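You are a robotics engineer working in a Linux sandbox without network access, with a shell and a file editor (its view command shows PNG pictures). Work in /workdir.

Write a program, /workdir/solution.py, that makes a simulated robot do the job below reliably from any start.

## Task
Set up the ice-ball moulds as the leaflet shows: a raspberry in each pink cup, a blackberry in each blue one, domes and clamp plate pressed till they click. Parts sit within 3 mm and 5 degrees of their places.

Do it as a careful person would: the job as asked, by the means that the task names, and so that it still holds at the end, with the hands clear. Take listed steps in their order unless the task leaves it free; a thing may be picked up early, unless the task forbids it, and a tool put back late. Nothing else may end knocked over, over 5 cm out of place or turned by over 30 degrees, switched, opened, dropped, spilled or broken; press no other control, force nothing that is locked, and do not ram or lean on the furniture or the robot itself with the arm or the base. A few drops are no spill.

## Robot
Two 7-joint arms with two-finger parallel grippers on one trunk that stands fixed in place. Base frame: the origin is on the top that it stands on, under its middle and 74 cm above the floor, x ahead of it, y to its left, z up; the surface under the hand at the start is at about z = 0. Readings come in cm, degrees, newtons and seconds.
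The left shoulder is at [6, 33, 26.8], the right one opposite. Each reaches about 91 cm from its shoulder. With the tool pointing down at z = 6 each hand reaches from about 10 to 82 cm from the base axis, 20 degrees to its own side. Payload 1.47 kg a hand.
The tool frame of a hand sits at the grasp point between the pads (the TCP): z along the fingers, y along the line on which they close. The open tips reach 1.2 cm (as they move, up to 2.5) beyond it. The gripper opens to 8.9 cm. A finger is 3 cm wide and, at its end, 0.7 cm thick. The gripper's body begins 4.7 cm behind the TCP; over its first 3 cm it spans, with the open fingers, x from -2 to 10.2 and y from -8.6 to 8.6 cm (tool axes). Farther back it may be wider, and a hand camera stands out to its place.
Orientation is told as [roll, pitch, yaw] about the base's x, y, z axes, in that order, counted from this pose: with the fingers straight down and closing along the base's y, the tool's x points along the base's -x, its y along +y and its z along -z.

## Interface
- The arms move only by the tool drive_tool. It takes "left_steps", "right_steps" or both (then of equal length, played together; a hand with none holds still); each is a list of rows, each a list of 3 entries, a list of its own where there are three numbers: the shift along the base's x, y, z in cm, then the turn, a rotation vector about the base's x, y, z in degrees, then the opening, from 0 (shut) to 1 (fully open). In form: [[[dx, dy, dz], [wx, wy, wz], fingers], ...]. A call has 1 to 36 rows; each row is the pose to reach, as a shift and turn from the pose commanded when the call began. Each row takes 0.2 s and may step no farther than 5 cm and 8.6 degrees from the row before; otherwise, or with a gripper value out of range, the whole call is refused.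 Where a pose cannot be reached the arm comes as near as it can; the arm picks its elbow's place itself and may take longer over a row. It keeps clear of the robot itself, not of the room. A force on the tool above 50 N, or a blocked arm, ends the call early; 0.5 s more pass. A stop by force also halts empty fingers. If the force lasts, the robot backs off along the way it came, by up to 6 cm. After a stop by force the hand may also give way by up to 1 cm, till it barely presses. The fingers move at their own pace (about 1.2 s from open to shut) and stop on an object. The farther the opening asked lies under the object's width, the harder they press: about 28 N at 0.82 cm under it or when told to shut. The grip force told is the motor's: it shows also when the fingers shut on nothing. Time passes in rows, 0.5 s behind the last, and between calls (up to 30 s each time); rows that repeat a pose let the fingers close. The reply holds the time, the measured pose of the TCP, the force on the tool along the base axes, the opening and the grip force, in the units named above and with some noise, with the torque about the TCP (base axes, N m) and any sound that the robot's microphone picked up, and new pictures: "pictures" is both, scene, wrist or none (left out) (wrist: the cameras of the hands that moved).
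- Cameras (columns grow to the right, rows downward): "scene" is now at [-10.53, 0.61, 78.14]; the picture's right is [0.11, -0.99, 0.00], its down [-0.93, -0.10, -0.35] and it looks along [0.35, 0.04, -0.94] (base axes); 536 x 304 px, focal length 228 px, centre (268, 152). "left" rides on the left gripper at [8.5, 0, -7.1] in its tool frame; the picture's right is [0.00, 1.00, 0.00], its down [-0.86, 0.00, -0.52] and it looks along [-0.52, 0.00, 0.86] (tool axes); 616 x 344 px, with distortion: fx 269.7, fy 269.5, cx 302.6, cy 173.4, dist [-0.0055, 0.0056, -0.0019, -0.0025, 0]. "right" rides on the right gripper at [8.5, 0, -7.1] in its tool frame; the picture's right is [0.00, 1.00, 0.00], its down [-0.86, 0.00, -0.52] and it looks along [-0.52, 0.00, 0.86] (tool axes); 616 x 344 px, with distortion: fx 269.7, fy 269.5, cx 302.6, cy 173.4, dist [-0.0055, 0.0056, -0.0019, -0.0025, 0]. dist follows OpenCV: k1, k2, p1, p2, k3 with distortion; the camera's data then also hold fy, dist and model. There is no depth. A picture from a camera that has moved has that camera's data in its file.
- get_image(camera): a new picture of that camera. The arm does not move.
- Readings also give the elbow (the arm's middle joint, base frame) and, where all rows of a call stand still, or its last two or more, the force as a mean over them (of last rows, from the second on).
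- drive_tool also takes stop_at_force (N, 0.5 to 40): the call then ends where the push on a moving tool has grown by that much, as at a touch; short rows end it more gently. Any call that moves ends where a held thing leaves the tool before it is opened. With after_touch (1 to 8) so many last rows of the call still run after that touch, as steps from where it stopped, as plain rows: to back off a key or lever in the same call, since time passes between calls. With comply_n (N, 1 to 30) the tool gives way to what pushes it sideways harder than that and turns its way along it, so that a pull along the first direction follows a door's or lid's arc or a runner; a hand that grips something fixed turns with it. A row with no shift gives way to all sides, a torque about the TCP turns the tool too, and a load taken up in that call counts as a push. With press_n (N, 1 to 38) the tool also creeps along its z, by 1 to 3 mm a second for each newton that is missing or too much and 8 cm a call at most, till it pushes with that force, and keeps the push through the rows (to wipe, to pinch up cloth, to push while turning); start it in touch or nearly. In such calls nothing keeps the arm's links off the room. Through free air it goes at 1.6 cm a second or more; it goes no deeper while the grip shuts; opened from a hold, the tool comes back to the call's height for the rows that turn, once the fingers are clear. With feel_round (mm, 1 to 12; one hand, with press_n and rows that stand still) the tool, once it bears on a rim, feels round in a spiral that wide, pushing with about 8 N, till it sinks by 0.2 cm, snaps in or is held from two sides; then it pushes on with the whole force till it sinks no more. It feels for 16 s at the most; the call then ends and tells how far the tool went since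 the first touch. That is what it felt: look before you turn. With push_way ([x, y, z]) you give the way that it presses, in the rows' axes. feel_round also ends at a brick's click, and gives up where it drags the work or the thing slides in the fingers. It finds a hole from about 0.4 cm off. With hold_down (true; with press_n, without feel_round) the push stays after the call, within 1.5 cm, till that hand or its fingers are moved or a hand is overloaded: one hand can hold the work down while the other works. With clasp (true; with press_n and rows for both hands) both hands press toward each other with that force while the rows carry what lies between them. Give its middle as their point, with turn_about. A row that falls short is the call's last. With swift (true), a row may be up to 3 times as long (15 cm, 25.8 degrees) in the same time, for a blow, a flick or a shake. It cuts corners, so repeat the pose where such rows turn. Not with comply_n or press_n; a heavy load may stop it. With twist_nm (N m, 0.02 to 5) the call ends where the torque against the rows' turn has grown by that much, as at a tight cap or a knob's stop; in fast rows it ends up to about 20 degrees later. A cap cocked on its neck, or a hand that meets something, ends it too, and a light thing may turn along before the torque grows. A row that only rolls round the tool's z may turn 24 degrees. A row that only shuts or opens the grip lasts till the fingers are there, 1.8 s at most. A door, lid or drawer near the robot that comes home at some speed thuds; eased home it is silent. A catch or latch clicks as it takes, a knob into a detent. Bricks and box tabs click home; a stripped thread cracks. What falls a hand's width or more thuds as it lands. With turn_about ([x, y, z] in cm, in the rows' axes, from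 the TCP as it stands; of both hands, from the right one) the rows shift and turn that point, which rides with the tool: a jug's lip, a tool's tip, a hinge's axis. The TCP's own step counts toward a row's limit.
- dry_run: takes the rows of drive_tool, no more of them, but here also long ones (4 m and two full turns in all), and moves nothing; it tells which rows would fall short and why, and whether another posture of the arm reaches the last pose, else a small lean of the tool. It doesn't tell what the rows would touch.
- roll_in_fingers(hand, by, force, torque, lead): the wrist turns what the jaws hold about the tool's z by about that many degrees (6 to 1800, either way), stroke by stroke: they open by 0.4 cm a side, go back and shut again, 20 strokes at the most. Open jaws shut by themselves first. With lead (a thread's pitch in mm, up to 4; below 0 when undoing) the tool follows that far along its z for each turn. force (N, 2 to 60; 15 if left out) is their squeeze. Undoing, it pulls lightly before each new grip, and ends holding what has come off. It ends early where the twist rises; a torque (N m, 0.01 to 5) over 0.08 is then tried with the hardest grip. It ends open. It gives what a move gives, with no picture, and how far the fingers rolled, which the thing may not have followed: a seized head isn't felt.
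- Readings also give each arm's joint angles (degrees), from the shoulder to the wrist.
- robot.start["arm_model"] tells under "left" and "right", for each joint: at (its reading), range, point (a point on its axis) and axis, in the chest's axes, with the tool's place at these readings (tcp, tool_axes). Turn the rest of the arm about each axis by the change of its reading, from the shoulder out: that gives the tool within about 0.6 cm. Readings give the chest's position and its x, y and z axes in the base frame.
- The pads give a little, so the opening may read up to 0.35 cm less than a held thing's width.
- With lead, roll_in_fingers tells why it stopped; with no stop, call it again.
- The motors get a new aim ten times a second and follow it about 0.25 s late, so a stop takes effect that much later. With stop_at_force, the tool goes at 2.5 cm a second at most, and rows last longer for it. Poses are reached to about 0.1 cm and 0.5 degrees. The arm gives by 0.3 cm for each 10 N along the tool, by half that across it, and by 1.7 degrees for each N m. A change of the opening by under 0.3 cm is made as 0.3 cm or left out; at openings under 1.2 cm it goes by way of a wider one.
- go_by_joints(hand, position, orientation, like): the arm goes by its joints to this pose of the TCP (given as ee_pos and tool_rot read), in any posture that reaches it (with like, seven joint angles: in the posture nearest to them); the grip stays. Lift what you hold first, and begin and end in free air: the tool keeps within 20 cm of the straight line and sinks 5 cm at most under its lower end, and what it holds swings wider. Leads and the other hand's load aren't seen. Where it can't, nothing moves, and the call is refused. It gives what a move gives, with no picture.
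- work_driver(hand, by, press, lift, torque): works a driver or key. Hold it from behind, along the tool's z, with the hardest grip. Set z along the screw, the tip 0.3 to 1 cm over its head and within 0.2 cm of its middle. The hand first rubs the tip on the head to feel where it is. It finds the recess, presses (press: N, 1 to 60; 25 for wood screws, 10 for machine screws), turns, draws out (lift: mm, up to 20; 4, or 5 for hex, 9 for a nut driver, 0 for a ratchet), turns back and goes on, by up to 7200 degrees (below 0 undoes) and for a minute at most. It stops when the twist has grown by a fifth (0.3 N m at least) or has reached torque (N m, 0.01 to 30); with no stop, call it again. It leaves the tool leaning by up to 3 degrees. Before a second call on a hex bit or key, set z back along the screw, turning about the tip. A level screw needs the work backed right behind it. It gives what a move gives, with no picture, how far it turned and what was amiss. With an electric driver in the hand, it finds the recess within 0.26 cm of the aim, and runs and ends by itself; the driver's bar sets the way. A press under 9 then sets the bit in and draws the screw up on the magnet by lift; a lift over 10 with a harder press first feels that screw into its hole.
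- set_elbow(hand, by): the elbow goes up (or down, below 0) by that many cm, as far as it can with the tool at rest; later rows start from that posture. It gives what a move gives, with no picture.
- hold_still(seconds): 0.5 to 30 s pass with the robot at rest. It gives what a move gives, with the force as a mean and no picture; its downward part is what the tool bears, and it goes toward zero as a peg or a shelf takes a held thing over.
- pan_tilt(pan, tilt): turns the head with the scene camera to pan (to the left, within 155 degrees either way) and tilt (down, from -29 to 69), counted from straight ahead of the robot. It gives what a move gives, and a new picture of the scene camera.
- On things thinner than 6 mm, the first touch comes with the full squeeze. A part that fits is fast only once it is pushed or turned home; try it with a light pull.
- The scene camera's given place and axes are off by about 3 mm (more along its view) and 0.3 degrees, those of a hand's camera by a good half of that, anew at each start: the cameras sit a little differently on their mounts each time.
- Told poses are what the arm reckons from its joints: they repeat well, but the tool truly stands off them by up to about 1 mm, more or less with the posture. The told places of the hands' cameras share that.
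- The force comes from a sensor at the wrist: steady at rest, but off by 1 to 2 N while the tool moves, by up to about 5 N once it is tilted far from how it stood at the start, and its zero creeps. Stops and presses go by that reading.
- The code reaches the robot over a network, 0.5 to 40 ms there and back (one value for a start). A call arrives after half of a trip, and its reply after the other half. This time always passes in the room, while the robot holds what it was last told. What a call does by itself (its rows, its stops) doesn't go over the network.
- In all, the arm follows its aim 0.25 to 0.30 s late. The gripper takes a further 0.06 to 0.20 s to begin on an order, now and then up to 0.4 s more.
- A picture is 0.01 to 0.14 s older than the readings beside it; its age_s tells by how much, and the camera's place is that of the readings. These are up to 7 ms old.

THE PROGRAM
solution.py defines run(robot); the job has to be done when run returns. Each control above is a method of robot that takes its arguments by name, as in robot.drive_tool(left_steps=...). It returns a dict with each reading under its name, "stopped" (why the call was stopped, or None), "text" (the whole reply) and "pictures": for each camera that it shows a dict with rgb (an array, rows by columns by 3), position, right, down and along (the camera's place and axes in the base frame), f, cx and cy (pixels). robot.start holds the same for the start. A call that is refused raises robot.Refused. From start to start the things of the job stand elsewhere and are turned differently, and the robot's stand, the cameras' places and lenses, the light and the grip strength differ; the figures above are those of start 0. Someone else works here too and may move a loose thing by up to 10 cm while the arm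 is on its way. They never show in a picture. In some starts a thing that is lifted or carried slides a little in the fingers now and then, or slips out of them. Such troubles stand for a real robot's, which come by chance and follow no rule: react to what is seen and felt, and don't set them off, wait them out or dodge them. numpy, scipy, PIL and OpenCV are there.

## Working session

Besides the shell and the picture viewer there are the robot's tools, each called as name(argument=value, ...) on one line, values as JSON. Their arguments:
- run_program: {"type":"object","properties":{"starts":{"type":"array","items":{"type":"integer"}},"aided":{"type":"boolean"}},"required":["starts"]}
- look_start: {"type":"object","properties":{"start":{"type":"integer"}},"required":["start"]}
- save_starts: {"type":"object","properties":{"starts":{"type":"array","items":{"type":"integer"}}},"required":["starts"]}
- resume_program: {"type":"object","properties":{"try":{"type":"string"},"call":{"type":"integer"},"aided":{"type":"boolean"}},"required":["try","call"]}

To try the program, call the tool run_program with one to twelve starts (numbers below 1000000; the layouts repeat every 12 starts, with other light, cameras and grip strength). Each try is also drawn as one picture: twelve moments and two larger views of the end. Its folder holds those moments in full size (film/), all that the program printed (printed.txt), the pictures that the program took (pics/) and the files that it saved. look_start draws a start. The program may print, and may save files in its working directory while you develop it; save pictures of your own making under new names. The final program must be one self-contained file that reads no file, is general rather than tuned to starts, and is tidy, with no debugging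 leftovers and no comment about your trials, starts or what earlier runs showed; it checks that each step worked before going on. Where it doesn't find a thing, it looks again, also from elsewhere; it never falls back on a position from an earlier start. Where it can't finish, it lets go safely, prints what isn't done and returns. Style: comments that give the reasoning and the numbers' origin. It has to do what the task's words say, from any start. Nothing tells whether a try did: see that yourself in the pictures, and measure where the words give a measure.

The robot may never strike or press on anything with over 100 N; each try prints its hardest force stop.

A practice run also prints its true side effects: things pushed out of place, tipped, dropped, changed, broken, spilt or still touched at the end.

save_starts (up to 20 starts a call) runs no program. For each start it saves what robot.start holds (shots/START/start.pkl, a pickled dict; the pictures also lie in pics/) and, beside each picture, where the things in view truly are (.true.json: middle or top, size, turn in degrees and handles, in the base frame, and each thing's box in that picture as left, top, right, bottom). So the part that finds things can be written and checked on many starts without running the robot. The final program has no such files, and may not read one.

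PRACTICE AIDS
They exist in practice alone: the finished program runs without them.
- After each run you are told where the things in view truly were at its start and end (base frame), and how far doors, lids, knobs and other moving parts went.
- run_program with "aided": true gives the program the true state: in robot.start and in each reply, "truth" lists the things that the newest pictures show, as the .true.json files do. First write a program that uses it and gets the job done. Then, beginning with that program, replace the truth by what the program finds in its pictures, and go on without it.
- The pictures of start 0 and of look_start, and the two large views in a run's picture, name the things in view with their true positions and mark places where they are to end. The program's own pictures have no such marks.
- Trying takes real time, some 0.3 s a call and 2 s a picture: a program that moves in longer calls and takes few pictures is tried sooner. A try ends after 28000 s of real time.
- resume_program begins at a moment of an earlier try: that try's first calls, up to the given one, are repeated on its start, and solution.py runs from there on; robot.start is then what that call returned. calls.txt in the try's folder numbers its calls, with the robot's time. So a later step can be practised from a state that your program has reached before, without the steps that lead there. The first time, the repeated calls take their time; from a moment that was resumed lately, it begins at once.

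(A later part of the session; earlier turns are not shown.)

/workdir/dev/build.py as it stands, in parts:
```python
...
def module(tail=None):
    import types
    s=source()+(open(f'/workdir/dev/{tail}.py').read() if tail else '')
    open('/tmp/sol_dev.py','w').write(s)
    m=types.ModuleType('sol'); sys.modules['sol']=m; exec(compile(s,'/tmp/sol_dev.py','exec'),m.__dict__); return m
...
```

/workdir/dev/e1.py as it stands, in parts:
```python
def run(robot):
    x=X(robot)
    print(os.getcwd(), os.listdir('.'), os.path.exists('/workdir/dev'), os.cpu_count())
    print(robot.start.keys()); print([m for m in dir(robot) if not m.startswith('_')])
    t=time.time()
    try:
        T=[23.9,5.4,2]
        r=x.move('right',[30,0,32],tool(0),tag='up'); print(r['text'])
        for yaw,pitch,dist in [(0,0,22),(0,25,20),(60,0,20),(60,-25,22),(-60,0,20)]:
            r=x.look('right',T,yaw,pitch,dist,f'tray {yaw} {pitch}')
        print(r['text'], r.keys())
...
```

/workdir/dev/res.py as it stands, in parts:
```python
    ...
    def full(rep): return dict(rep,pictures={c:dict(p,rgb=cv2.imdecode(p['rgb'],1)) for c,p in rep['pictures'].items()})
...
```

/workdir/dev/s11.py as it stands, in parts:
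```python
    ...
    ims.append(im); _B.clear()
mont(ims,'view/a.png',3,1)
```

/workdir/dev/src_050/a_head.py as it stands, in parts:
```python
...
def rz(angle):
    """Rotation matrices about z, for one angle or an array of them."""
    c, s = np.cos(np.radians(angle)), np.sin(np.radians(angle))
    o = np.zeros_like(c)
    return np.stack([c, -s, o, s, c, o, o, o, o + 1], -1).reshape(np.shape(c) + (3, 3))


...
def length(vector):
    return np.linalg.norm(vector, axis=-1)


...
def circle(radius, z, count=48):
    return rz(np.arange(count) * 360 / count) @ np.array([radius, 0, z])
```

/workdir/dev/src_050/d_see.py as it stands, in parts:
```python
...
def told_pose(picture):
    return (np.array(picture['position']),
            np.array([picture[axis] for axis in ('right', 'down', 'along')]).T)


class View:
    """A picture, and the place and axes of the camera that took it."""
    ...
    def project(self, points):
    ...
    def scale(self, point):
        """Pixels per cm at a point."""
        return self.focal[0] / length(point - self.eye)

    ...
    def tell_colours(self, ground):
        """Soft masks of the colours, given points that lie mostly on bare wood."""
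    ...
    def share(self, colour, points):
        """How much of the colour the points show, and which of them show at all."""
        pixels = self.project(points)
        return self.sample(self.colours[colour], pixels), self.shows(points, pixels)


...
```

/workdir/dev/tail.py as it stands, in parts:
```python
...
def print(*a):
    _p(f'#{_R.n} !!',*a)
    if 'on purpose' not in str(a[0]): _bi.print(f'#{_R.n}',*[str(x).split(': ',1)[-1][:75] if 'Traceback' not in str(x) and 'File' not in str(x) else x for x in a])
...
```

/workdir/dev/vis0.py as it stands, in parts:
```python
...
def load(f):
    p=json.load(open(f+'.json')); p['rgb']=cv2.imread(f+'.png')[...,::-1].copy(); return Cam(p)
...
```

run_program(starts=[72,73,74,75,76,77,78,79,80,81,82,83], aided=false)

```text
start 72: the program ran to its end; ended at 674 s after 391 calls; force stops 0; side effects: none; picture: runs/050_start72/film.png
truly, at the start (base frame, cm): white mould tray middle [19.7, 9.5, 3.5], turned -84.0 degrees; pink mould cup middle [1.9, 20.1, 1.8], turned -62.0 degrees; large raspberry middle [22.3, 50.1, 1.6], turned -68.0 degrees; pink mould cup middle [20.9, 28.3, 1.8], turned 10.0 degrees; large raspberry middle [24.2, 45.3, 1.6], turned -18.0 degrees; large blackberry middle [29.0, 47.2, 1.6], turned 32.0 degrees; blue mould cup middle [36.2, 32.5, 1.8], turned -79.0 degrees; large blackberry middle [27.1, 52.0, 1.6], turned 82.0 degrees; frosted dome middle [15.3, -6.0, 2.3], turned -106.0 degrees; frosted dome middle [0.9, -9.8, 2.3], turned -123.0 degrees; frosted dome middle [27.1, -12.2, 2.3], turned 45.0 degrees; frosted dome middle [40.0, -11.6, 2.3], turned -178.0 degrees; teal clamp plate middle [32.7, -28.3, 1.7], turned -114.0 degrees; leaflet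 middle [54.6, 17.9, 13.3], turned -92.0 degrees; square berry dish middle [25.6, 48.7, 0.5], turned -68.0 degrees
truly, at the end (base frame, cm): white mould tray middle [19.7, 9.5, 3.5], turned -84.0 degrees; pink mould cup middle [15.0, 13.5, 2.2], turned -41.0 degrees; large raspberry middle [14.9, 13.4, 2.3], turned 56.0 degrees; pink mould cup middle [24.4, 5.6, 2.2], turned -123.0 degrees; large raspberry middle [24.4, 5.7, 2.3], turned -151.0 degrees; blue mould cup middle [15.8, 4.9, 2.2], turned 137.0 degrees; large blackberry middle [23.5, 14.4, 2.3], turned 7.0 degrees; blue mould cup middle [23.5, 14.4, 2.2], turned 152.0 degrees; large blackberry middle [16.0, 4.9, 2.2], turned 149.0 degrees; frosted dome middle [15.0, 13.5, 5.6], turned -130.0 degrees; frosted dome middle [15.8, 4.9, 5.6], turned 153.0 degrees; frosted dome middle [24.4, 5.6, 5.6], turned 51.0 degrees; teal clamp plate middle [19.7, 9.5, 7.7], turned 5.0 degrees; walnut sleeve middle [23.1, -75.5, 2.1], turned -90.0 degrees; walnut sleeve middle [17.1, -75.5, 2.1], turned -90.0 degrees
pink cup: the pink cup is not between the fingers
pink cup: the pink cup is not where it was seen
blue cup: the right hand does not get there

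start 73: the program ran to its end; ended at 647 s after 380 calls; force stops 0; side effects: none; picture: runs/050_start73/film.png
truly, at the start (base frame, cm): white mould tray middle [34.5, -10.1, 3.5], turned 141.0 degrees; pink mould cup middle [20.8, 6.4, 1.8], turned 28.0 degrees; large raspberry middle [5.4, 16.9, 1.6], turned -68.0 degrees; pink mould cup middle [15.1, -25.6, 1.8], turned 107.0 degrees; large raspberry middle [7.3, 12.0, 1.6], turned -18.0 degrees; blue mould cup middle [-3.4, -18.0, 1.8], turned -45.0 degrees; large blackberry middle [12.2, 14.0, 1.6], turned 32.0 degrees; blue mould cup middle [12.2, -4.8, 1.8], turned 19.0 degrees; large blackberry middle [10.3, 18.8, 1.6], turned 82.0 degrees; frosted dome middle [34.4, -33.3, 2.3], turned 81.0 degrees; frosted dome middle [44.6, -30.2, 2.3], turned -57.0 degrees; frosted dome middle [48.1, -18.4, 2.3], turned -84.0 degrees; frosted dome middle [40.4, -50.3, 2.3], turned -4.0 degrees; teal clamp plate middle [58.2, -43.8, 1.7], turned 14.0 degrees; leaflet middle [50.2, 6.0, 13.3], turned -48.0 degrees
truly, at the end (base frame, cm): white mould tray middle [34.6, -10.1, 3.5], turned 141.0 degrees; pink mould cup middle [40.7, -9.4, 2.2], turned -25.0 degrees; pink mould cup middle [28.7, -10.8, 2.2], turned 143.0 degrees; large raspberry middle [40.7, -9.4, 2.3], turned 121.0 degrees; blue mould cup middle [35.3, -16.1, 2.2], turned 21.0 degrees; blue mould cup middle [34.0, -4.1, 2.2], turned 101.0 degrees; frosted dome middle [35.3, -16.1, 5.6], turned 28.0 degrees; frosted dome middle [34.0, -4.1, 5.6], turned -35.0 degrees; frosted dome middle [28.7, -10.8, 5.6], turned -109.0 degrees; frosted dome middle [40.7, -9.4, 5.6], turned 63.0 degrees; teal clamp plate middle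 [34.6, -10.1, 7.7], turned -129.0 degrees
dome: the dome is not between the fingers

start 74: the program ran to its end; ended at 660 s after 397 calls; force stops 0; side effects: none; picture: runs/050_start74/film.png
truly, at the start (base frame, cm): white mould tray middle [23.9, 5.4, 3.5], turned -96.0 degrees; pink mould cup middle [17.5, 21.4, 1.8], turned 161.0 degrees; large raspberry middle [29.7, 45.4, 1.6], turned -68.0 degrees; pink mould cup middle [36.4, 30.9, 1.8], turned -80.0 degrees; large raspberry middle [31.6, 40.6, 1.6], turned -18.0 degrees; large blackberry middle [36.4, 42.5, 1.6], turned 32.0 degrees; blue mould cup middle [42.3, 17.8, 1.8], turned -123.0 degrees; large blackberry middle [34.5, 47.3, 1.6], turned 82.0 degrees; frosted dome middle [27.7, -8.9, 2.3], turned -86.0 degrees; frosted dome middle [29.6, -23.5, 2.3], turned 72.0 degrees; frosted dome middle [40.6, -20.1, 2.3], turned -94.0 degrees; frosted dome middle [38.9, -4.0, 2.3], turned -178.0 degrees; teal clamp plate middle [34.3, -39.7, 1.7], turned 116.0 degrees; leaflet middle [61.8, 14.8, 13.3], turned -102.0 degrees; square berry dish middle [33.0, 43.9, 0.5], turned -68.0 degrees
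truly, at the end (base frame, cm): white mould tray middle [24.0, 5.4, 3.5], turned -96.0 degrees; pink mould cup middle [20.2, 10.2, 2.2], turned 154.0 degrees; large raspberry middle [27.7, 0.7, 2.3], turned 149.0 degrees; pink mould cup middle [27.7, 0.6, 2.2], turned -131.0 degrees; large raspberry middle [20.5, 10.0, 2.2], turned 61.0 degrees; blue mould cup middle [19.2, 1.5, 2.2], turned 169.0 degrees; large blackberry middle [19.1, 1.5, 2.3], turned 152.0 degrees; blue mould cup middle [28.8, 9.2, 2.2], turned -130.0 degrees; large blackberry middle [28.8, 9.3, 2.3], turned 16.0 degrees; frosted dome middle [20.2, 10.2, 5.6], turned -47.0 degrees; frosted dome middle [19.2, 1.5, 5.6], turned 66.0 degrees; frosted dome middle [27.7, 0.6, 5.6], turned -85.0 degrees; frosted dome middle [28.8, 9.2, 5.6], turned -125.0 degrees; teal clamp plate middle [24.0, 5.4, 7.7], turned 174.0 degrees
pink cup: the pink cup is not between the fingers
pink cup: the pink cup is not where it was seen
blackberry: the blackberry is not in the fingers

start 75: the program ran to its end; ended at 628 s after 365 calls; force stops 0; side effects: none; picture: runs/050_start75/film.png
truly, at the start (base frame, cm): white mould tray middle [35.2, -18.2, 3.5], turned -47.0 degrees; pink mould cup middle [18.0, -10.7, 1.8], turned 40.0 degrees; large raspberry middle [5.8, 13.6, 1.6], turned -12.0 degrees; pink mould cup middle [10.6, -5.1, 1.8], turned -141.0 degrees; large raspberry middle [10.8, 12.5, 1.6], turned 38.0 degrees; blue mould cup middle [15.9, -26.4, 1.8], turned 48.0 degrees; large blackberry middle [11.9, 17.6, 1.6], turned 88.0 degrees; blue mould cup middle [23.3, 3.1, 1.8], turned -129.0 degrees; large blackberry middle [6.9, 18.7, 1.6], turned 138.0 degrees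; frosted dome middle [64.4, -30.9, 2.3], turned 125.0 degrees; frosted dome middle [28.4, -32.3, 2.3], turned -53.0 degrees; frosted dome middle [48.0, -31.6, 2.3], turned 158.0 degrees; frosted dome middle [60.8, -49.3, 2.3], turned -49.0 degrees; teal clamp plate middle [45.5, -62.9, 1.7], turned -90.0 degrees; leaflet middle [60.9, -1.7, 13.3], turned -52.0 degrees
truly, at the end (base frame, cm): white mould tray middle [35.3, -18.1, 3.5], turned -48.0 degrees; pink mould cup middle [41.4, -18.4, 2.2], turned 98.0 degrees; large raspberry middle [29.4, -17.8, 2.3], turned -19.0 degrees; pink mould cup middle [29.3, -17.8, 2.2], turned 97.0 degrees; large raspberry middle [41.4, -18.5, 2.3], turned -51.0 degrees; blue mould cup middle [35.0, -24.3, 2.2], turned -60.0 degrees; large blackberry middle [35.7, -12.0, 2.3], turned 28.0 degrees; blue mould cup middle [35.6, -12.0, 2.2], turned -56.0 degrees; large blackberry middle [35.0, -24.3, 2.3], turned -90.0 degrees; frosted dome middle [35.6, -12.0, 5.6], turned 168.0 degrees; frosted dome middle [35.0, -24.3, 5.6], turned -41.0 degrees; frosted dome middle [41.4, -18.4, 5.6], turned -174.0 degrees; frosted dome middle [29.3, -17.8, 5.6], turned 69.0 degrees; teal clamp plate middle [35.3, -18.1, 7.7], turned -47.0 degrees

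start 76: the program ran to its end; ended at 604 s after 353 calls; force stops 0; side effects: none; picture: runs/050_start76/film.png
truly, at the start (base frame, cm): white mould tray middle [29.0, 16.1, 3.5], turned 91.0 degrees; pink mould cup middle [39.6, 47.8, 1.8], turned -86.0 degrees; large raspberry middle [23.5, 53.8, 1.6], turned -86.0 degrees; pink mould cup middle [28.2, 66.0, 1.8], turned -92.0 degrees; large raspberry middle [23.9, 48.6, 1.6], turned -36.0 degrees; large blackberry middle [29.1, 49.0, 1.6], turned 14.0 degrees; blue mould cup middle [34.4, 31.1, 1.8], turned -92.0 degrees; large blackberry middle [28.7, 54.2, 1.6], turned 64.0 degrees; frosted dome middle [12.6, -20.8, 2.3], turned 73.0 degrees; frosted dome middle [23.8, -2.2, 2.3], turned -101.0 degrees; frosted dome middle [21.8, -17.8, 2.3], turned 46.0 degrees; frosted dome middle [41.8, -1.8, 2.3], turned 3.0 degrees; teal clamp plate middle [36.4, -24.1, 1.7], turned -114.0 degrees; square berry dish middle [26.3, 51.4, 0.5], turned -86.0 degrees; leaflet middle [58.4, 27.7, 13.3], turned -98.0 degrees
truly, at the end (base frame, cm): white mould tray middle [29.1, 16.1, 3.5], turned 91.0 degrees; pink mould cup middle [33.6, 11.9, 2.2], turned -160.0 degrees; pink mould cup middle [24.7, 20.2, 2.2], turned -16.0 degrees; large raspberry middle [33.6, 11.9, 2.3], turned -51.0 degrees; blue mould cup middle [25.0, 11.6, 2.2], turned 1.0 degrees; large blackberry middle [33.4, 20.4, 2.3], turned -49.0 degrees; blue mould cup middle [33.4, 20.4, 2.2], turned 15.0 degrees; frosted dome middle [25.0, 11.6, 5.6], turned -30.0 degrees; frosted dome middle [33.6, 11.9, 5.6], turned -69.0 degrees; frosted dome middle [24.7, 20.2, 5.6], turned -42.0 degrees; frosted dome middle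 [33.4, 20.4, 5.6], turned 34.0 degrees; teal clamp plate middle [29.1, 16.1, 7.7], turned -89.0 degrees; walnut sleeve middle [22.1, -70.5, 2.1], turned -90.0 degrees; walnut sleeve middle [28.1, -70.5, 2.1], turned -90.0 degrees

start 77: the program ran to its end; ended at 729 s after 396 calls; force stops 0; side effects: none; picture: runs/050_start77/film.png
truly, at the start (base frame, cm): white mould tray middle [29.7, -16.6, 3.5], turned -45.0 degrees; pink mould cup middle [14.8, -25.2, 1.8], turned 5.0 degrees; large raspberry middle [7.1, 14.1, 1.6], turned -44.0 degrees; pink mould cup middle [2.6, -12.0, 1.8], turned -49.0 degrees; large raspberry middle [10.8, 10.4, 1.6], turned 6.0 degrees; blue mould cup middle [12.0, -6.5, 1.8], turned 52.0 degrees; large blackberry middle [14.5, 14.1, 1.6], turned 56.0 degrees; blue mould cup middle [23.8, -2.9, 1.8], turned -52.0 degrees; large blackberry middle [10.8, 17.8, 1.6], turned 106.0 degrees; frosted dome middle [35.7, -31.9, 2.3], turned -115.0 degrees; frosted dome middle [48.1, -32.3, 2.3], turned 147.0 degrees; frosted dome middle [53.5, -25.4, 2.3], turned 34.0 degrees; teal clamp plate middle [52.7, -54.7, 1.7], turned -80.0 degrees; leaflet middle [52.5, 5.0, 13.3], turned -36.0 degrees
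truly, at the end (base frame, cm): white mould tray middle [29.3, -16.7, 3.5], turned -47.0 degrees; pink mould cup middle [23.3, -16.6, 2.2], turned 93.0 degrees; large raspberry middle [35.5, -16.9, 2.3], turned 109.0 degrees; pink mould cup middle [35.5, -16.9, 2.2], turned -5.0 degrees; large raspberry middle [23.4, -16.6, 2.3], turned -25.0 degrees; blue mould cup middle [29.1, -22.8, 2.2], turned 63.0 degrees; large blackberry middle [29.1, -22.8, 2.3], turned -68.0 degrees; blue mould cup middle [29.6, -10.7, 2.2], turned 21.0 degrees; large blackberry middle [29.6, -10.7, 2.3], turned 88.0 degrees; frosted dome middle [23.3, -16.6, 5.6], turned -148.0 degrees; frosted dome middle [29.1, -22.8, 5.6], turned -179.0 degrees; frosted dome middle [35.5, -16.9, 5.6], turned 175.0 degrees; frosted dome middle [29.6, -10.7, 5.6], turned 62.0 degrees; teal clamp plate middle [29.3, -16.7, 7.7], turned -47.0 degrees
dome: the dome is not between the fingers
dome: the dome is not where it was seen

start 78: the program ran to its end; ended at 667 s after 412 calls; force stops 0; side effects: none; picture: runs/050_start78/film.png
truly, at the start (base frame, cm): white mould tray middle [35.3, 14.4, 3.5], turned -39.0 degrees; pink mould cup middle [24.0, 31.7, 1.8], turned 105.0 degrees; large raspberry middle [53.6, 54.9, 1.6], turned -155.0 degrees; pink mould cup middle [54.3, 32.0, 1.8], turned -63.0 degrees; large raspberry middle [48.9, 52.7, 1.6], turned -105.0 degrees; blue mould cup middle [47.4, 25.3, 1.8], turned 67.0 degrees; large blackberry middle [51.2, 48.0, 1.6], turned -55.0 degrees; blue mould cup middle [31.7, 38.6, 1.8], turned -74.0 degrees; large blackberry middle [55.8, 50.2, 1.6], turned -5.0 degrees; frosted dome middle [14.5, -4.8, 2.3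], turned 53.0 degrees; frosted dome middle [12.6, 22.4, 2.3], turned 156.0 degrees; frosted dome middle [1.5, 13.8, 2.3], turned -21.0 degrees; frosted dome middle [21.6, 2.4, 2.3], turned 110.0 degrees; teal clamp plate middle [5.4, -13.7, 1.7], turned -54.0 degrees; leaflet middle [60.9, 4.8, 13.3], turned -124.0 degrees; square berry dish middle [52.4, 51.5, 0.5], turned -155.0 degrees
truly, at the end (base frame, cm): white mould tray middle [35.3, 14.4, 3.5], turned -39.0 degrees; pink mould cup middle [34.7, 20.5, 2.2], turned -159.0 degrees; large raspberry middle [36.0, 8.4, 2.3], turned 59.0 degrees; pink mould cup middle [36.1, 8.4, 2.2], turned -101.0 degrees; blue mould cup middle [41.4, 15.1, 2.2], turned 89.0 degrees; blue mould cup middle [29.3, 13.7, 2.2], turned 38.0 degrees; large blackberry middle [41.4, 15.0, 2.3], turned -35.0 degrees; frosted dome middle [41.4, 15.1, 5.6], turned 105.0 degrees; frosted dome middle [29.3, 13.7, 5.6], turned 133.0 degrees; frosted dome middle [34.7, 20.5, 5.6], turned -60.0 degrees; frosted dome middle [36.1, 8.4, 5.6], turned 146.0 degrees; teal clamp plate middle [35.3, 14.4, 7.7], turned -38.0 degrees
raspberry: the raspberry is not in the fingers
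blackberry: there is no room for the hand at the blackberry
blackberry: there is no room for the hand at the blackberry

start 79: the program ran to its end; ended at 692 s after 407 calls; force stops 0; side effects: none; picture: runs/050_start79/film.png
truly, at the start (base frame, cm): white mould tray middle [29.0, -7.6, 3.5], turned 79.0 degrees; pink mould cup middle [18.8, 36.1, 1.8], turned -120.0 degrees; large raspberry middle [24.0, 24.1, 1.6], turned -90.0 degrees; pink mould cup middle [11.2, -11.0, 1.8], turned -77.0 degrees; large raspberry middle [24.0, 18.9, 1.6], turned -40.0 degrees; blue mould cup middle [49.3, 8.8, 1.8], turned -68.0 degrees; large blackberry middle [29.2, 18.9, 1.6], turned 10.0 degrees; blue mould cup middle [3.4, 20.4, 1.8], turned -121.0 degrees; large blackberry middle [29.2, 24.1, 1.6], turned 60.0 degrees; frosted dome middle [25.7, -24.6, 2.3], turned 120.0 degrees; frosted dome middle [35.6, -23.8, 2.3], turned 171.0 degrees; frosted dome middle [36.2, -51.8, 2.3], turned -36.0 degrees; leaflet middle [59.1, -24.1, 13.3], turned -69.0 degrees; square berry dish middle [26.6, 21.5, 0.5], turned -90.0 degrees
truly, at the end (base frame, cm): white mould tray middle [29.4, -7.8, 3.5], turned 78.0 degrees; pink mould cup middle [26.1, -2.6, 2.2], turned 18.0 degrees; large raspberry middle [32.8, -12.8, 2.3], turned 140.0 degrees; pink mould cup middle [32.8, -12.8, 2.2], turned -44.0 degrees; large raspberry middle [26.2, -2.7, 2.3], turned -50.0 degrees; blue mould cup middle [34.5, -4.4, 2.2], turned -65.0 degrees; large blackberry middle [24.3, -11.1, 2.3], turned 123.0 degrees; blue mould cup middle [24.3, -11.1, 2.2], turned -26.0 degrees; large blackberry middle [34.5, -4.4, 2.3], turned 36.0 degrees; frosted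 dome middle [26.2, -2.6, 5.6], turned 154.0 degrees; frosted dome middle [24.3, -11.1, 5.6], turned 91.0 degrees; frosted dome middle [34.5, -4.4, 5.6], turned -155.0 degrees; frosted dome middle [32.8, -12.8, 5.6], turned -3.0 degrees; teal clamp plate middle [29.4, -7.8, 7.7], turned -101.0 degrees
blue cup: the blue cup met something above its place

start 80: the program ran to its end; ended at 622 s after 364 calls; force stops 0; side effects: none; picture: runs/050_start80/film.png
truly, at the start (base frame, cm): white mould tray middle [37.2, 15.3, 3.5], turned -49.0 degrees; pink mould cup middle [31.1, 54.4, 1.8], turned 160.0 degrees; large raspberry middle [55.2, 49.6, 1.6], turned -135.0 degrees; pink mould cup middle [28.9, 33.7, 1.8], turned 108.0 degrees; large raspberry middle [51.5, 45.9, 1.6], turned -85.0 degrees; blue mould cup middle [62.0, 36.4, 1.8], turned -100.0 degrees; large blackberry middle [55.2, 42.2, 1.6], turned -35.0 degrees; blue mould cup middle [43.7, 34.7, 1.8], turned 10.0 degrees; large blackberry middle [58.9, 45.9, 1.6], turned 15.0 degrees; frosted dome middle [17.5, 5.8, 2.3], turned -114.0 degrees; frosted dome middle [11.2, 15.4, 2.3], turned 59.0 degrees; frosted dome middle [25.5, -3.6, 2.3], turned -30.0 degrees; frosted dome middle [23.3, 26.2, 2.3], turned 146.0 degrees; teal clamp plate middle [10.3, -15.0, 1.7], turned -79.0 degrees; leaflet middle [54.5, 0.4, 13.3], turned -132.0 degrees; square berry dish middle [55.2, 45.9, 0.5], turned -135.0 degrees
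truly, at the end (base frame, cm): white mould tray middle [37.2, 15.4, 3.5], turned -49.0 degrees; pink mould cup middle [36.7, 9.2, 2.2], turned 35.0 degrees; pink mould cup middle [37.7, 21.5, 2.2], turned 119.0 degrees; large raspberry middle [37.7, 21.5, 2.3], turned -119.0 degrees; blue mould cup middle [43.3, 15.0, 2.2], turned -60.0 degrees; blue mould cup middle [31.2, 15.9, 2.2], turned 111.0 degrees; large blackberry middle [43.3, 15.1, 2.3], turned -50.0 degrees; frosted dome middle [43.3, 15.0, 5.6], turned 17.0 degrees; frosted dome middle [31.2, 15.9, 5.6], turned 70.0 degrees; frosted dome middle [36.7, 9.2, 5.6], turned -34.0 degrees; frosted dome middle [37.7, 21.5, 5.6], turned 158.0 degrees; teal clamp plate middle [37.2, 15.4, 7.7], turned 41.0 degrees
blue cup: the hand was stopped on its way down to the blue cup

start 81: the program ran to its end; ended at 825 s after 461 calls; force stops 0; side effects: none; picture: runs/050_start81/film.png
truly, at the start (base frame, cm): white mould tray middle [24.6, -9.6, 3.5], turned -52.0 degrees; pink mould cup middle [9.4, 15.5, 1.8], turned -77.0 degrees; large raspberry middle [-7.1, 12.8, 1.6], turned -45.0 degrees; pink mould cup middle [11.9, 3.0, 1.8], turned 21.0 degrees; large raspberry middle [-3.5, 9.1, 1.6], turned 5.0 degrees; large blackberry middle [0.2, 12.8, 1.6], turned 55.0 degrees; blue mould cup middle [-9.5, 26.5, 1.8], turned 36.0 degrees; large blackberry middle [-3.5, 16.5, 1.6], turned 105.0 degrees; frosted dome middle [13.8, -23.1, 2.3], turned 134.0 degrees; frosted dome middle [39.5, -32.2, 2.3], turned 122.0 degrees; frosted dome middle [41.2, -48.3, 2.3], turned 105.0 degrees; frosted dome middle [33.6, -23.0, 2.3], turned -73.0 degrees; teal clamp plate middle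 [64.6, -35.2, 1.7], turned 11.0 degrees; leaflet middle [52.3, 2.4, 13.3], turned -36.0 degrees
truly, at the end (base frame, cm): white mould tray middle [24.6, -9.7, 3.5], turned -52.0 degrees; pink mould cup middle [18.6, -8.9, 2.2], turned 113.0 degrees; large raspberry middle [30.7, -10.5, 2.3], turned 119.0 degrees; pink mould cup middle [30.7, -10.5, 2.2], turned -46.0 degrees; large raspberry middle [18.6, -8.9, 2.3], turned -25.0 degrees; blue mould cup middle [23.9, -15.7, 2.2], turned -112.0 degrees; large blackberry middle [23.9, -15.7, 2.3], turned 149.0 degrees; blue mould cup middle [25.4, -3.7, 2.2], turned 102.0 degrees; frosted dome middle [23.9, -15.7, 5.6], turned 141.0 degrees; frosted dome middle [25.4, -3.7, 5.6], turned -170.0 degrees; frosted dome middle [18.6, -8.9, 5.6], turned -81.0 degrees; frosted dome middle [30.7, -10.5, 5.6], turned -80.0 degrees; teal clamp plate middle [24.6, -9.7, 7.7], turned -52.0 degrees
blue cup: the blue cup met something above its place
blue cup: no free way was found for the right arm
blue cup: the right arm was stopped on its way: stopped (right hand): the held thing left the tool; the commanded pose is now the measured one
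blue cup: the blue cup is not in the fingers
pink cup: the pink cup is not between the fingers
pink cup: the pink cup is not where it was seen
blue cup: the tray is not to be seen under the hand

start 82: the program ran to its end; ended at 633 s after 369 calls; force stops 0; side effects: none; picture: runs/050_start82/film.png
truly, at the start (base frame, cm): white mould tray middle [32.2, -14.8, 3.5], turned 88.0 degrees; pink mould cup middle [29.0, 1.0, 1.8], turned 139.0 degrees; large raspberry middle [23.5, 27.3, 1.6], turned -89.0 degrees; pink mould cup middle [17.6, 4.9, 1.8], turned -122.0 degrees; large raspberry middle [23.6, 22.1, 1.6], turned -39.0 degrees; blue mould cup middle [43.1, 17.0, 1.8], turned -92.0 degrees; large blackberry middle [28.8, 22.3, 1.6], turned 11.0 degrees; blue mould cup middle [13.0, 16.0, 1.8], turned -164.0 degrees; large blackberry middle [28.7, 27.5, 1.6], turned 61.0 degrees; frosted dome middle [15.7, -21.4, 2.3], turned 19.0 degrees; frosted dome middle [44.4, -31.6, 2.3], turned 3.0 degrees; frosted dome middle [30.0, -41.5, 2.3], turned -103.0 degrees; frosted dome middle [26.2, -29.7, 2.3], turned -59.0 degrees; teal clamp plate middle [25.9, -56.5, 1.7], turned 74.0 degrees; leaflet middle [62.6, -18.8, 13.3], turned -101.0 degrees
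truly, at the end (base frame, cm): white mould tray middle [32.2, -14.8, 3.5], turned 88.0 degrees; pink mould cup middle [36.4, -19.2, 2.2], turned 152.0 degrees; large raspberry middle [36.4, -19.1, 2.3], turned 137.0 degrees; pink mould cup middle [28.1, -10.3, 2.2], turned -172.0 degrees; large raspberry middle [28.3, -10.6, 2.2], turned 45.0 degrees; blue mould cup middle [36.7, -10.6, 2.2], turned -34.0 degrees; large blackberry middle [27.9, -19.1, 2.3], turned -167.0 degrees; blue mould cup middle [27.8, -19.1, 2.2], turned 29.0 degrees; large blackberry middle [36.7, -10.5, 2.3], turned 43.0 degrees; frosted dome middle [27.8, -19.1, 5.6], turned -72.0 degrees; frosted dome middle [36.4, -19.2, 5.6], turned -13.0 degrees; frosted dome middle [36.7, -10.6, 5.6], turned -60.0 degrees; frosted dome middle [28.1, -10.3, 5.6], turned -16.0 degrees; teal clamp plate middle [32.2, -14.8, 7.7], turned 88.0 degrees
pink cup: the pink cup is not between the fingers
pink cup: the pink cup is not where it was seen

start 83: the program ran to its end; ended at 632 s after 375 calls; force stops 0; side effects: none; picture: runs/050_start83/film.png
truly, at the start (base frame, cm): white mould tray middle [42.5, 17.9, 3.5], turned 131.0 degrees; pink mould cup middle [36.4, 38.7, 1.8], turned -127.0 degrees; large raspberry middle [59.9, 48.6, 1.6], turned -158.0 degrees; pink mould cup middle [39.5, 62.0, 1.8], turned 30.0 degrees; large raspberry middle [55.1, 46.7, 1.6], turned -108.0 degrees; blue mould cup middle [57.5, 25.8, 1.8], turned 31.0 degrees; large blackberry middle [57.1, 41.9, 1.6], turned -58.0 degrees; blue mould cup middle [41.5, 51.1, 1.8], turned -151.0 degrees; large blackberry middle [61.9, 43.8, 1.6], turned -8.0 degrees; frosted dome middle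 [26.7, 23.5, 2.3], turned 54.0 degrees; frosted dome middle [15.7, 18.1, 2.3], turned -139.0 degrees; frosted dome middle [27.6, 6.5, 2.3], turned -105.0 degrees; frosted dome middle [20.8, -8.8, 2.3], turned -97.0 degrees; teal clamp plate middle [1.0, -16.5, 1.7], turned -52.0 degrees; leaflet middle [57.3, -2.4, 13.3], turned -143.0 degrees; square berry dish middle [58.5, 45.3, 0.5], turned -158.0 degrees
truly, at the end (base frame, cm): white mould tray middle [42.9, 18.7, 3.5], turned 133.0 degrees; pink mould cup middle [42.7, 12.7, 2.2], turned 126.0 degrees; pink mould cup middle [43.2, 24.8, 2.2], turned 11.0 degrees; large raspberry middle [42.7, 12.7, 2.3], turned 133.0 degrees; blue mould cup middle [36.8, 18.9, 2.2], turned -77.0 degrees; large blackberry middle [48.9, 18.5, 2.3], turned -88.0 degrees; blue mould cup middle [49.0, 18.4, 2.2], turned 177.0 degrees; frosted dome middle [43.2, 24.8, 5.6], turned 41.0 degrees; frosted dome middle [36.8, 18.9, 5.6], turned -36.0 degrees; frosted dome middle [49.0, 18.4, 5.6], turned -77.0 degrees; frosted dome middle [42.7, 12.7, 5.6], turned -54.0 degrees; teal clamp plate middle [42.9, 18.7, 7.7], turned 42.0 degrees
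```

```bash
cd /workdir; cat dev/q2.py; python3 dev/q2.py 045 | tail -60; ls runs/050_start73 runs/050_start73/film; ls runs/050_start73/pics | tail -30
```

```text
exec(open('dev/logs.py').read().split("if __name__=='__main__' and len")[0])
import glob,re
rows=[]
for run in sorted(g for a in sys.argv[1:] for g in glob.glob(f'runs/{a}_*')):
    L=load(run[5:]); D=open(run+'/detail.txt').read()
    for m in re.finditer(r'#(\d+) seated (\w+berry) (\w+) shown (\S+) colour (\S+)',D):
        n=int(m[1]); k=max(i for i in range(n) if not isinstance(L[i][2],str) and L[i][2].get('pictures'))
        h=hand_of(L[n][1]); g=re.findall(r'gentle \w+berry (\w+) over (\S+)',D[:m.start()])
        def near(r,P,name): 
            c=[t for t in r['truth'] if name in t['name'] and 'dish' not in t['name']]
            return min(c,key=lambda t:np.hypot(*(np.array(t['centre'])-P)[:2]))
        try: P=np.array(L[n][2][h+'_ee_pos']); A=Rotation.from_euler('xyz',L[k][2][h+'_tool_rot'],degrees=True).as_matrix()@FINGERS_DOWN; P=P+2.5*A[:,2]; b0=near(L[k][2],P,'berry'); b1=near(L[n][2],P,'berry'); c=near(L[n][2],P,'cup')
        except ValueError: print(run[-2:],n,'no truth',m[3]); continue
        F=np.array([np.cross(A[:,1],UP),A[:,1]])[:,:2]
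        d=lambda b:np.round(F@(np.array(b['centre'])-c['centre'])[:2],1)
        rows.append((round(np.degrees(np.arcsin(A[2,0]))/5)*5,run[-2:],n,m[2][:4],d(b0),b0['centre'][2],b0['tilt'],'->',d(b1),b1['centre'][2],b1['tilt'],'col',m[5],g and g[-1][0][0],g and round(float(g[-1][1])+.4,2)))
rows.sort(key=lambda r:r[:3])
for t in sorted({r[0] for r in rows}):
    R=[r for r in rows if r[0]==t]; print('tilt',t,'n',len(R),'toppled',sum(r[10]>5 for r in R),'off',sum(np.hypot(*r[8])>.29 for r in R),'touch',[r[-1] for r in R if r[-2]=='T'],'mincol',min(r[12] for r in R))
    for r in R:
        if r[10]>5 or np.hypot(*r[8])>.2 or r[6]>2: print('   ',*r[1:])
tilt 30 n 45 toppled 3 off 2 touch [] mincol 0.00
    60 245 blac [-0.1 -0.1] 5.1 0 -> [0. 0.] 2.2 64 col 0.68 F 0.03
    61 179 blac [-0.1 -0. ] 2.2 64 -> [-0.1 -0. ] 2.2 64 col 0.89 F 0.05
    62 243 blac [-34.3  -1.1] 1.6 0 -> [-34.3  -1. ] 1.6 0 col 0.00 F 0.05
    65 159 rasp [-0.1  0.1] 5.2 0 -> [0.4 0.1] 2.2 64 col 1.00 F -0.07
tilt 45 n 3 toppled 0 off 0 touch [] mincol 0.94
runs/050_start73:
calls.txt
film
film.png
pics
printed.txt
solution.py

runs/050_start73/film:
00_0s.png
01_21s.png
02_47s.png
03_82s.png
04_105s.png
05_160s.png
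06_199s.png
07_285s.png
08_354s.png
09_472s.png
10_554s.png
11_647s.png
360_right.json
360_right.png
363_right.json
363_right.png
367_right.json
367_right.png
370_right.json
370_right.png
378_right.json
378_right.png
381_right.json
381_right.png
384_right.json
384_right.png
389_right.json
389_right.png
392_right.json
392_right.png
399_right.json
399_right.png
402_right.json
402_right.png
405_right.json
405_right.png
410_right.json
410_right.png
413_right.json
413_right.png
424_right.json
424_right.png
```

View /workdir/runs/050_start73/film.png

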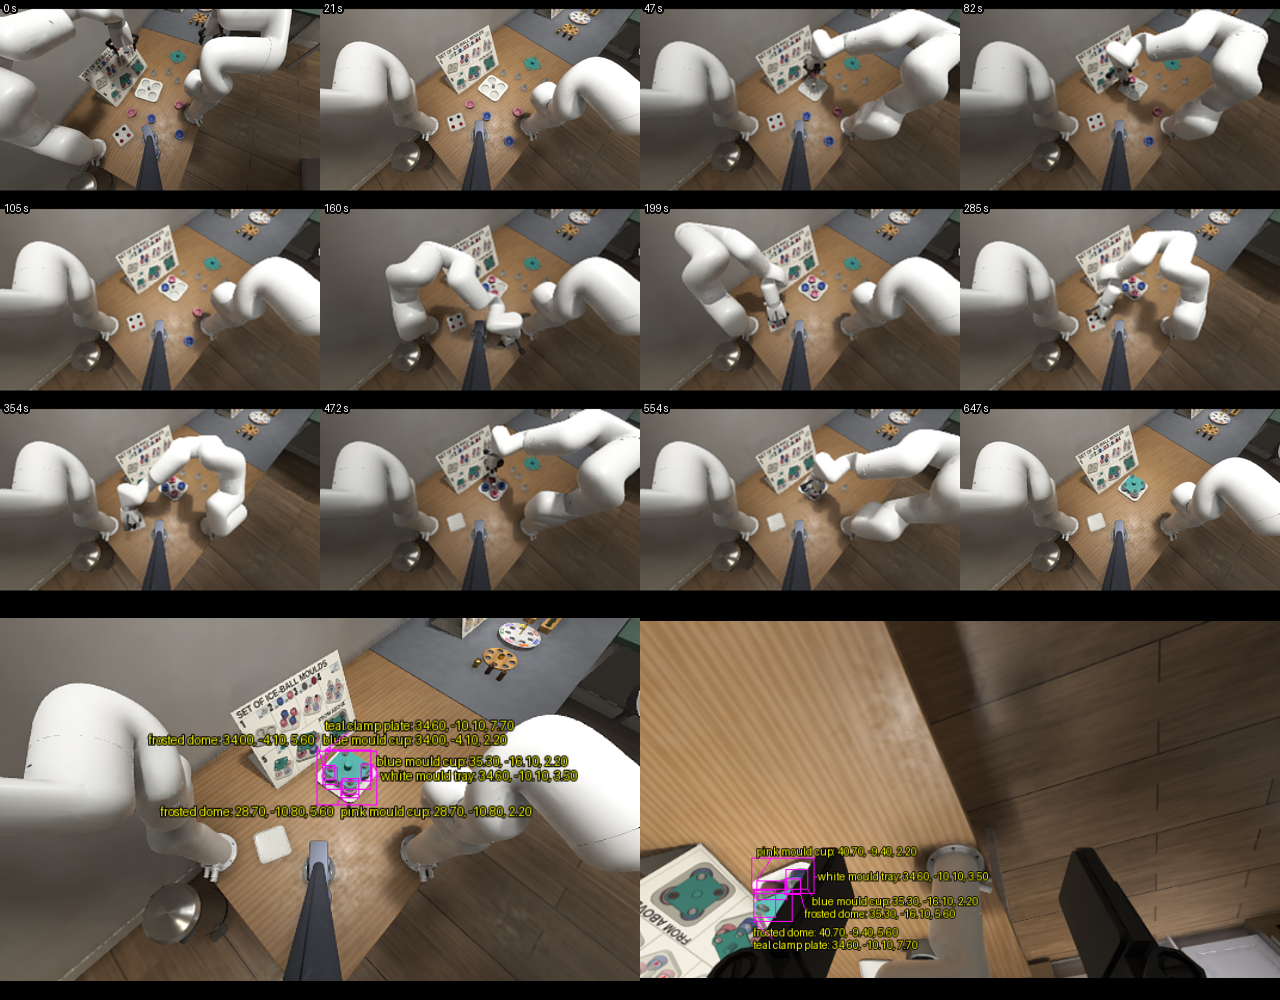

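```bash
cd /workdir; sed -n 150,190p runs/050_start73/calls.txt | cut -c1-200; cat runs/050_start73/pics/360_right.json; ls runs/050_start73/pics | grep png | tr '\n' ' '
```

```text
150 267.5 s go_by_joints
151 268.6 s go_by_joints
152 271.1 s go_by_joints
153 272.0 s go_by_joints
154 272.8 s drive_tool
155 273.9 s drive_tool
156 278.9 s drive_tool
157 279.6 s drive_tool
158 281.1 s drive_tool
159 282.7 s drive_tool
160 283.9 s drive_tool
161 285.4 s drive_tool
162 286.2 s drive_tool
163 287.0 s drive_tool
164 287.8 s drive_tool
165 288.9 s drive_tool
166 290.7 s drive_tool
167 292.1 s drive_tool
168 293.7 s drive_tool
169 294.5 s drive_tool
170 295.3 s drive_tool
171 296.0 s drive_tool
172 298.2 s drive_tool
173 299.6 s go_by_joints
174 300.4 s drive_tool
175 301.2 s drive_tool
176 304.0 s drive_tool
177 304.8 s drive_tool
178 305.7 s drive_tool
179 309.2 s drive_tool
180 310.4 s drive_tool
181 311.4 s drive_tool
182 313.0 s drive_tool
183 314.8 s drive_tool
184 315.6 s drive_tool
185 318.3 s drive_tool
186 319.9 s go_by_joints
187 321.2 s go_by_joints
188 322.6 s go_by_joints
189 323.5 s go_by_joints
190 324.5 s go_by_joints
{"position": [45.18, -21.07, 21.72], "right": [0.7073, 0.7069, -0.0019], "down": [0.6057, -0.6046, 0.5172], "along": [0.3644, -0.367, -0.8559], "f": 269.7, "cx": 302.6, "cy": 173.4, "fy": 269.5, "dist": [-0.0055, 0.0056, -0.0019, -0.0025, 0], "model": "radial", "age_s": 0.049}000_left.png 000_right.png 000_scene.png 003_scene.png 010_scene.png 011_scene.png 012_scene.png 015_right.png 019_right.png 023_right.png 027_right.png 032_right.png 036_right.png 043_right.png 047_right.png 052_right.png 057_right.png 061_right.png 068_right.png 081_left.png 085_left.png 090_left.png 093_left.png 100_left.png 106_left.png 110_left.png 115_left.png 119_left.png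 126_left.png 133_left.png 137_left.png 161_left.png 165_left.png 172_left.png 185_right.png 188_right.png 206_right.png 210_right.png 217_right.png 227_right.png 231_right.png 254_right.png 257_right.png 265_right.png 266_scene.png 270_right.png 273_right.png 291_right.png 295_right.png 302_right.png 305_right.png 309_right.png 314_right.png 317_right.png 321_right.png 325_right.png 334_right.png 338_right.png 341_right.png 345_right.png 348_right.png 357_right.png 360_right.png 363_right.png 367_right.png 370_right.png 378_right.png 381_right.png 384_right.png 389_right.png 392_right.png 399_right.png 402_right.png 405_right.png 410_right.png 413_right.png 424_right.png 
```

```bash
cd /workdir; cat > dev/chk.py <<'EOF'
"""chk.py NNN 'start x y yaw; ...' : for each try, the close picture that shows all four berries best, cropped round the tray"""
import sys,glob,json,numpy as np,cv2
sys.path.insert(0,'/workdir/dev'); import build; S=build.module()
tiles=[]
for item in sys.argv[2].split(';'):
    s,x,y,yaw=item.split(); c=np.array([float(x),float(y),0]); W=c+np.c_[S.WELLS,np.full(4,2.3)]@S.rz(float(yaw)).T
    best=None
    for f in sorted(glob.glob(f'runs/{sys.argv[1]}_start{s}/pics/*t.json')):
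        p=json.load(open(f)); eye,axes=S.told_pose(p)
        if S.length(eye-c)>30: continue
        p['rgb']=cv2.imread(f[:-4]+'png')[...,::-1]; v=S.View(p,eye,axes,.1); v.tell_colours(c+S.circle(16,0,200))
        sc=[]
        for w in W:
            pts=w+np.vstack([S.circle(r,0,12) for r in(.3,.6)]); k=[(lambda a:(a[0]*a[1]).mean())(v.share(col,pts)) for col in('red','black')]
            ring=w+S.circle(2.75,1.2,24); q=[(lambda a:(a[0]*a[1]).mean())(v.share(col,ring)) for col in('pink','blue')]
            sc.append(max(k[0]*min(1,2*q[0]),k[1]*min(1,2*q[1])))
        t=sum(sc)+2*min(sc)
        if best is None or t>best[0]: best=t,v,f,sc
    t,v,f,sc=best; px=v.project(W); m=px.mean(0); r=1.0*S.length(px-m).max()+3.4*v.scale(c)
    M=np.c_[np.eye(2)*160/r,160-m*160/r]; im=cv2.warpAffine(np.uint8(v.rgb[...,::-1]),M,(320,320),flags=cv2.INTER_CUBIC)
    cv2.putText(im,f'{s} #{f.split("/")[-1][:3]}',(4,16),0,.55,(0,255,255),2); tiles.append(im); print(s,f[-16:],np.round(sc,2))
while len(tiles)%4: tiles.append(0*tiles[0])
cv2.imwrite('view/a.png',np.vstack([np.hstack(tiles[i:i+4]) for i in range(0,len(tiles),4)]))
EOF
python3 dev/chk.py 050 '72 19.7 9.5 -84;73 34.6 -10.1 141;74 24 5.4 -96;75 35.3 -18.1 -48;76 29.1 16.1 91;77 29.7 -16.6 -45;78 35.3 14.4 -39;79 29.4 -7.8 78;80 37.2 15.4 -49;81 24.6 -9.7 -52;82 32.2 -14.8 88;83 42.9 18.7 133'
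```

```text
72 cs/310_left.json [1.   0.   0.99 0.7 ]
73 s/345_right.json [1.   0.88 0.   0.92]
74 s/333_right.json [0.99 0.66 0.99 0.53]
75 s/296_right.json [0.99 0.88 0.32 0.26]
76 cs/282_left.json [1.   0.81 0.98 0.  ]
77 s/290_right.json [1.   0.   1.   0.59]
78 cs/352_left.json [0.85 1.   0.95 0.03]
79 s/342_right.json [1.   0.18 1.   0.51]
80 cs/282_left.json [0.12 1.   0.73 0.94]
81 cs/389_left.json [0.99 0.11 1.   0.82]
82 s/300_right.json [0.98 0.29 1.   0.83]
83 cs/307_left.json [0.18 1.   0.73 1.  ]
```

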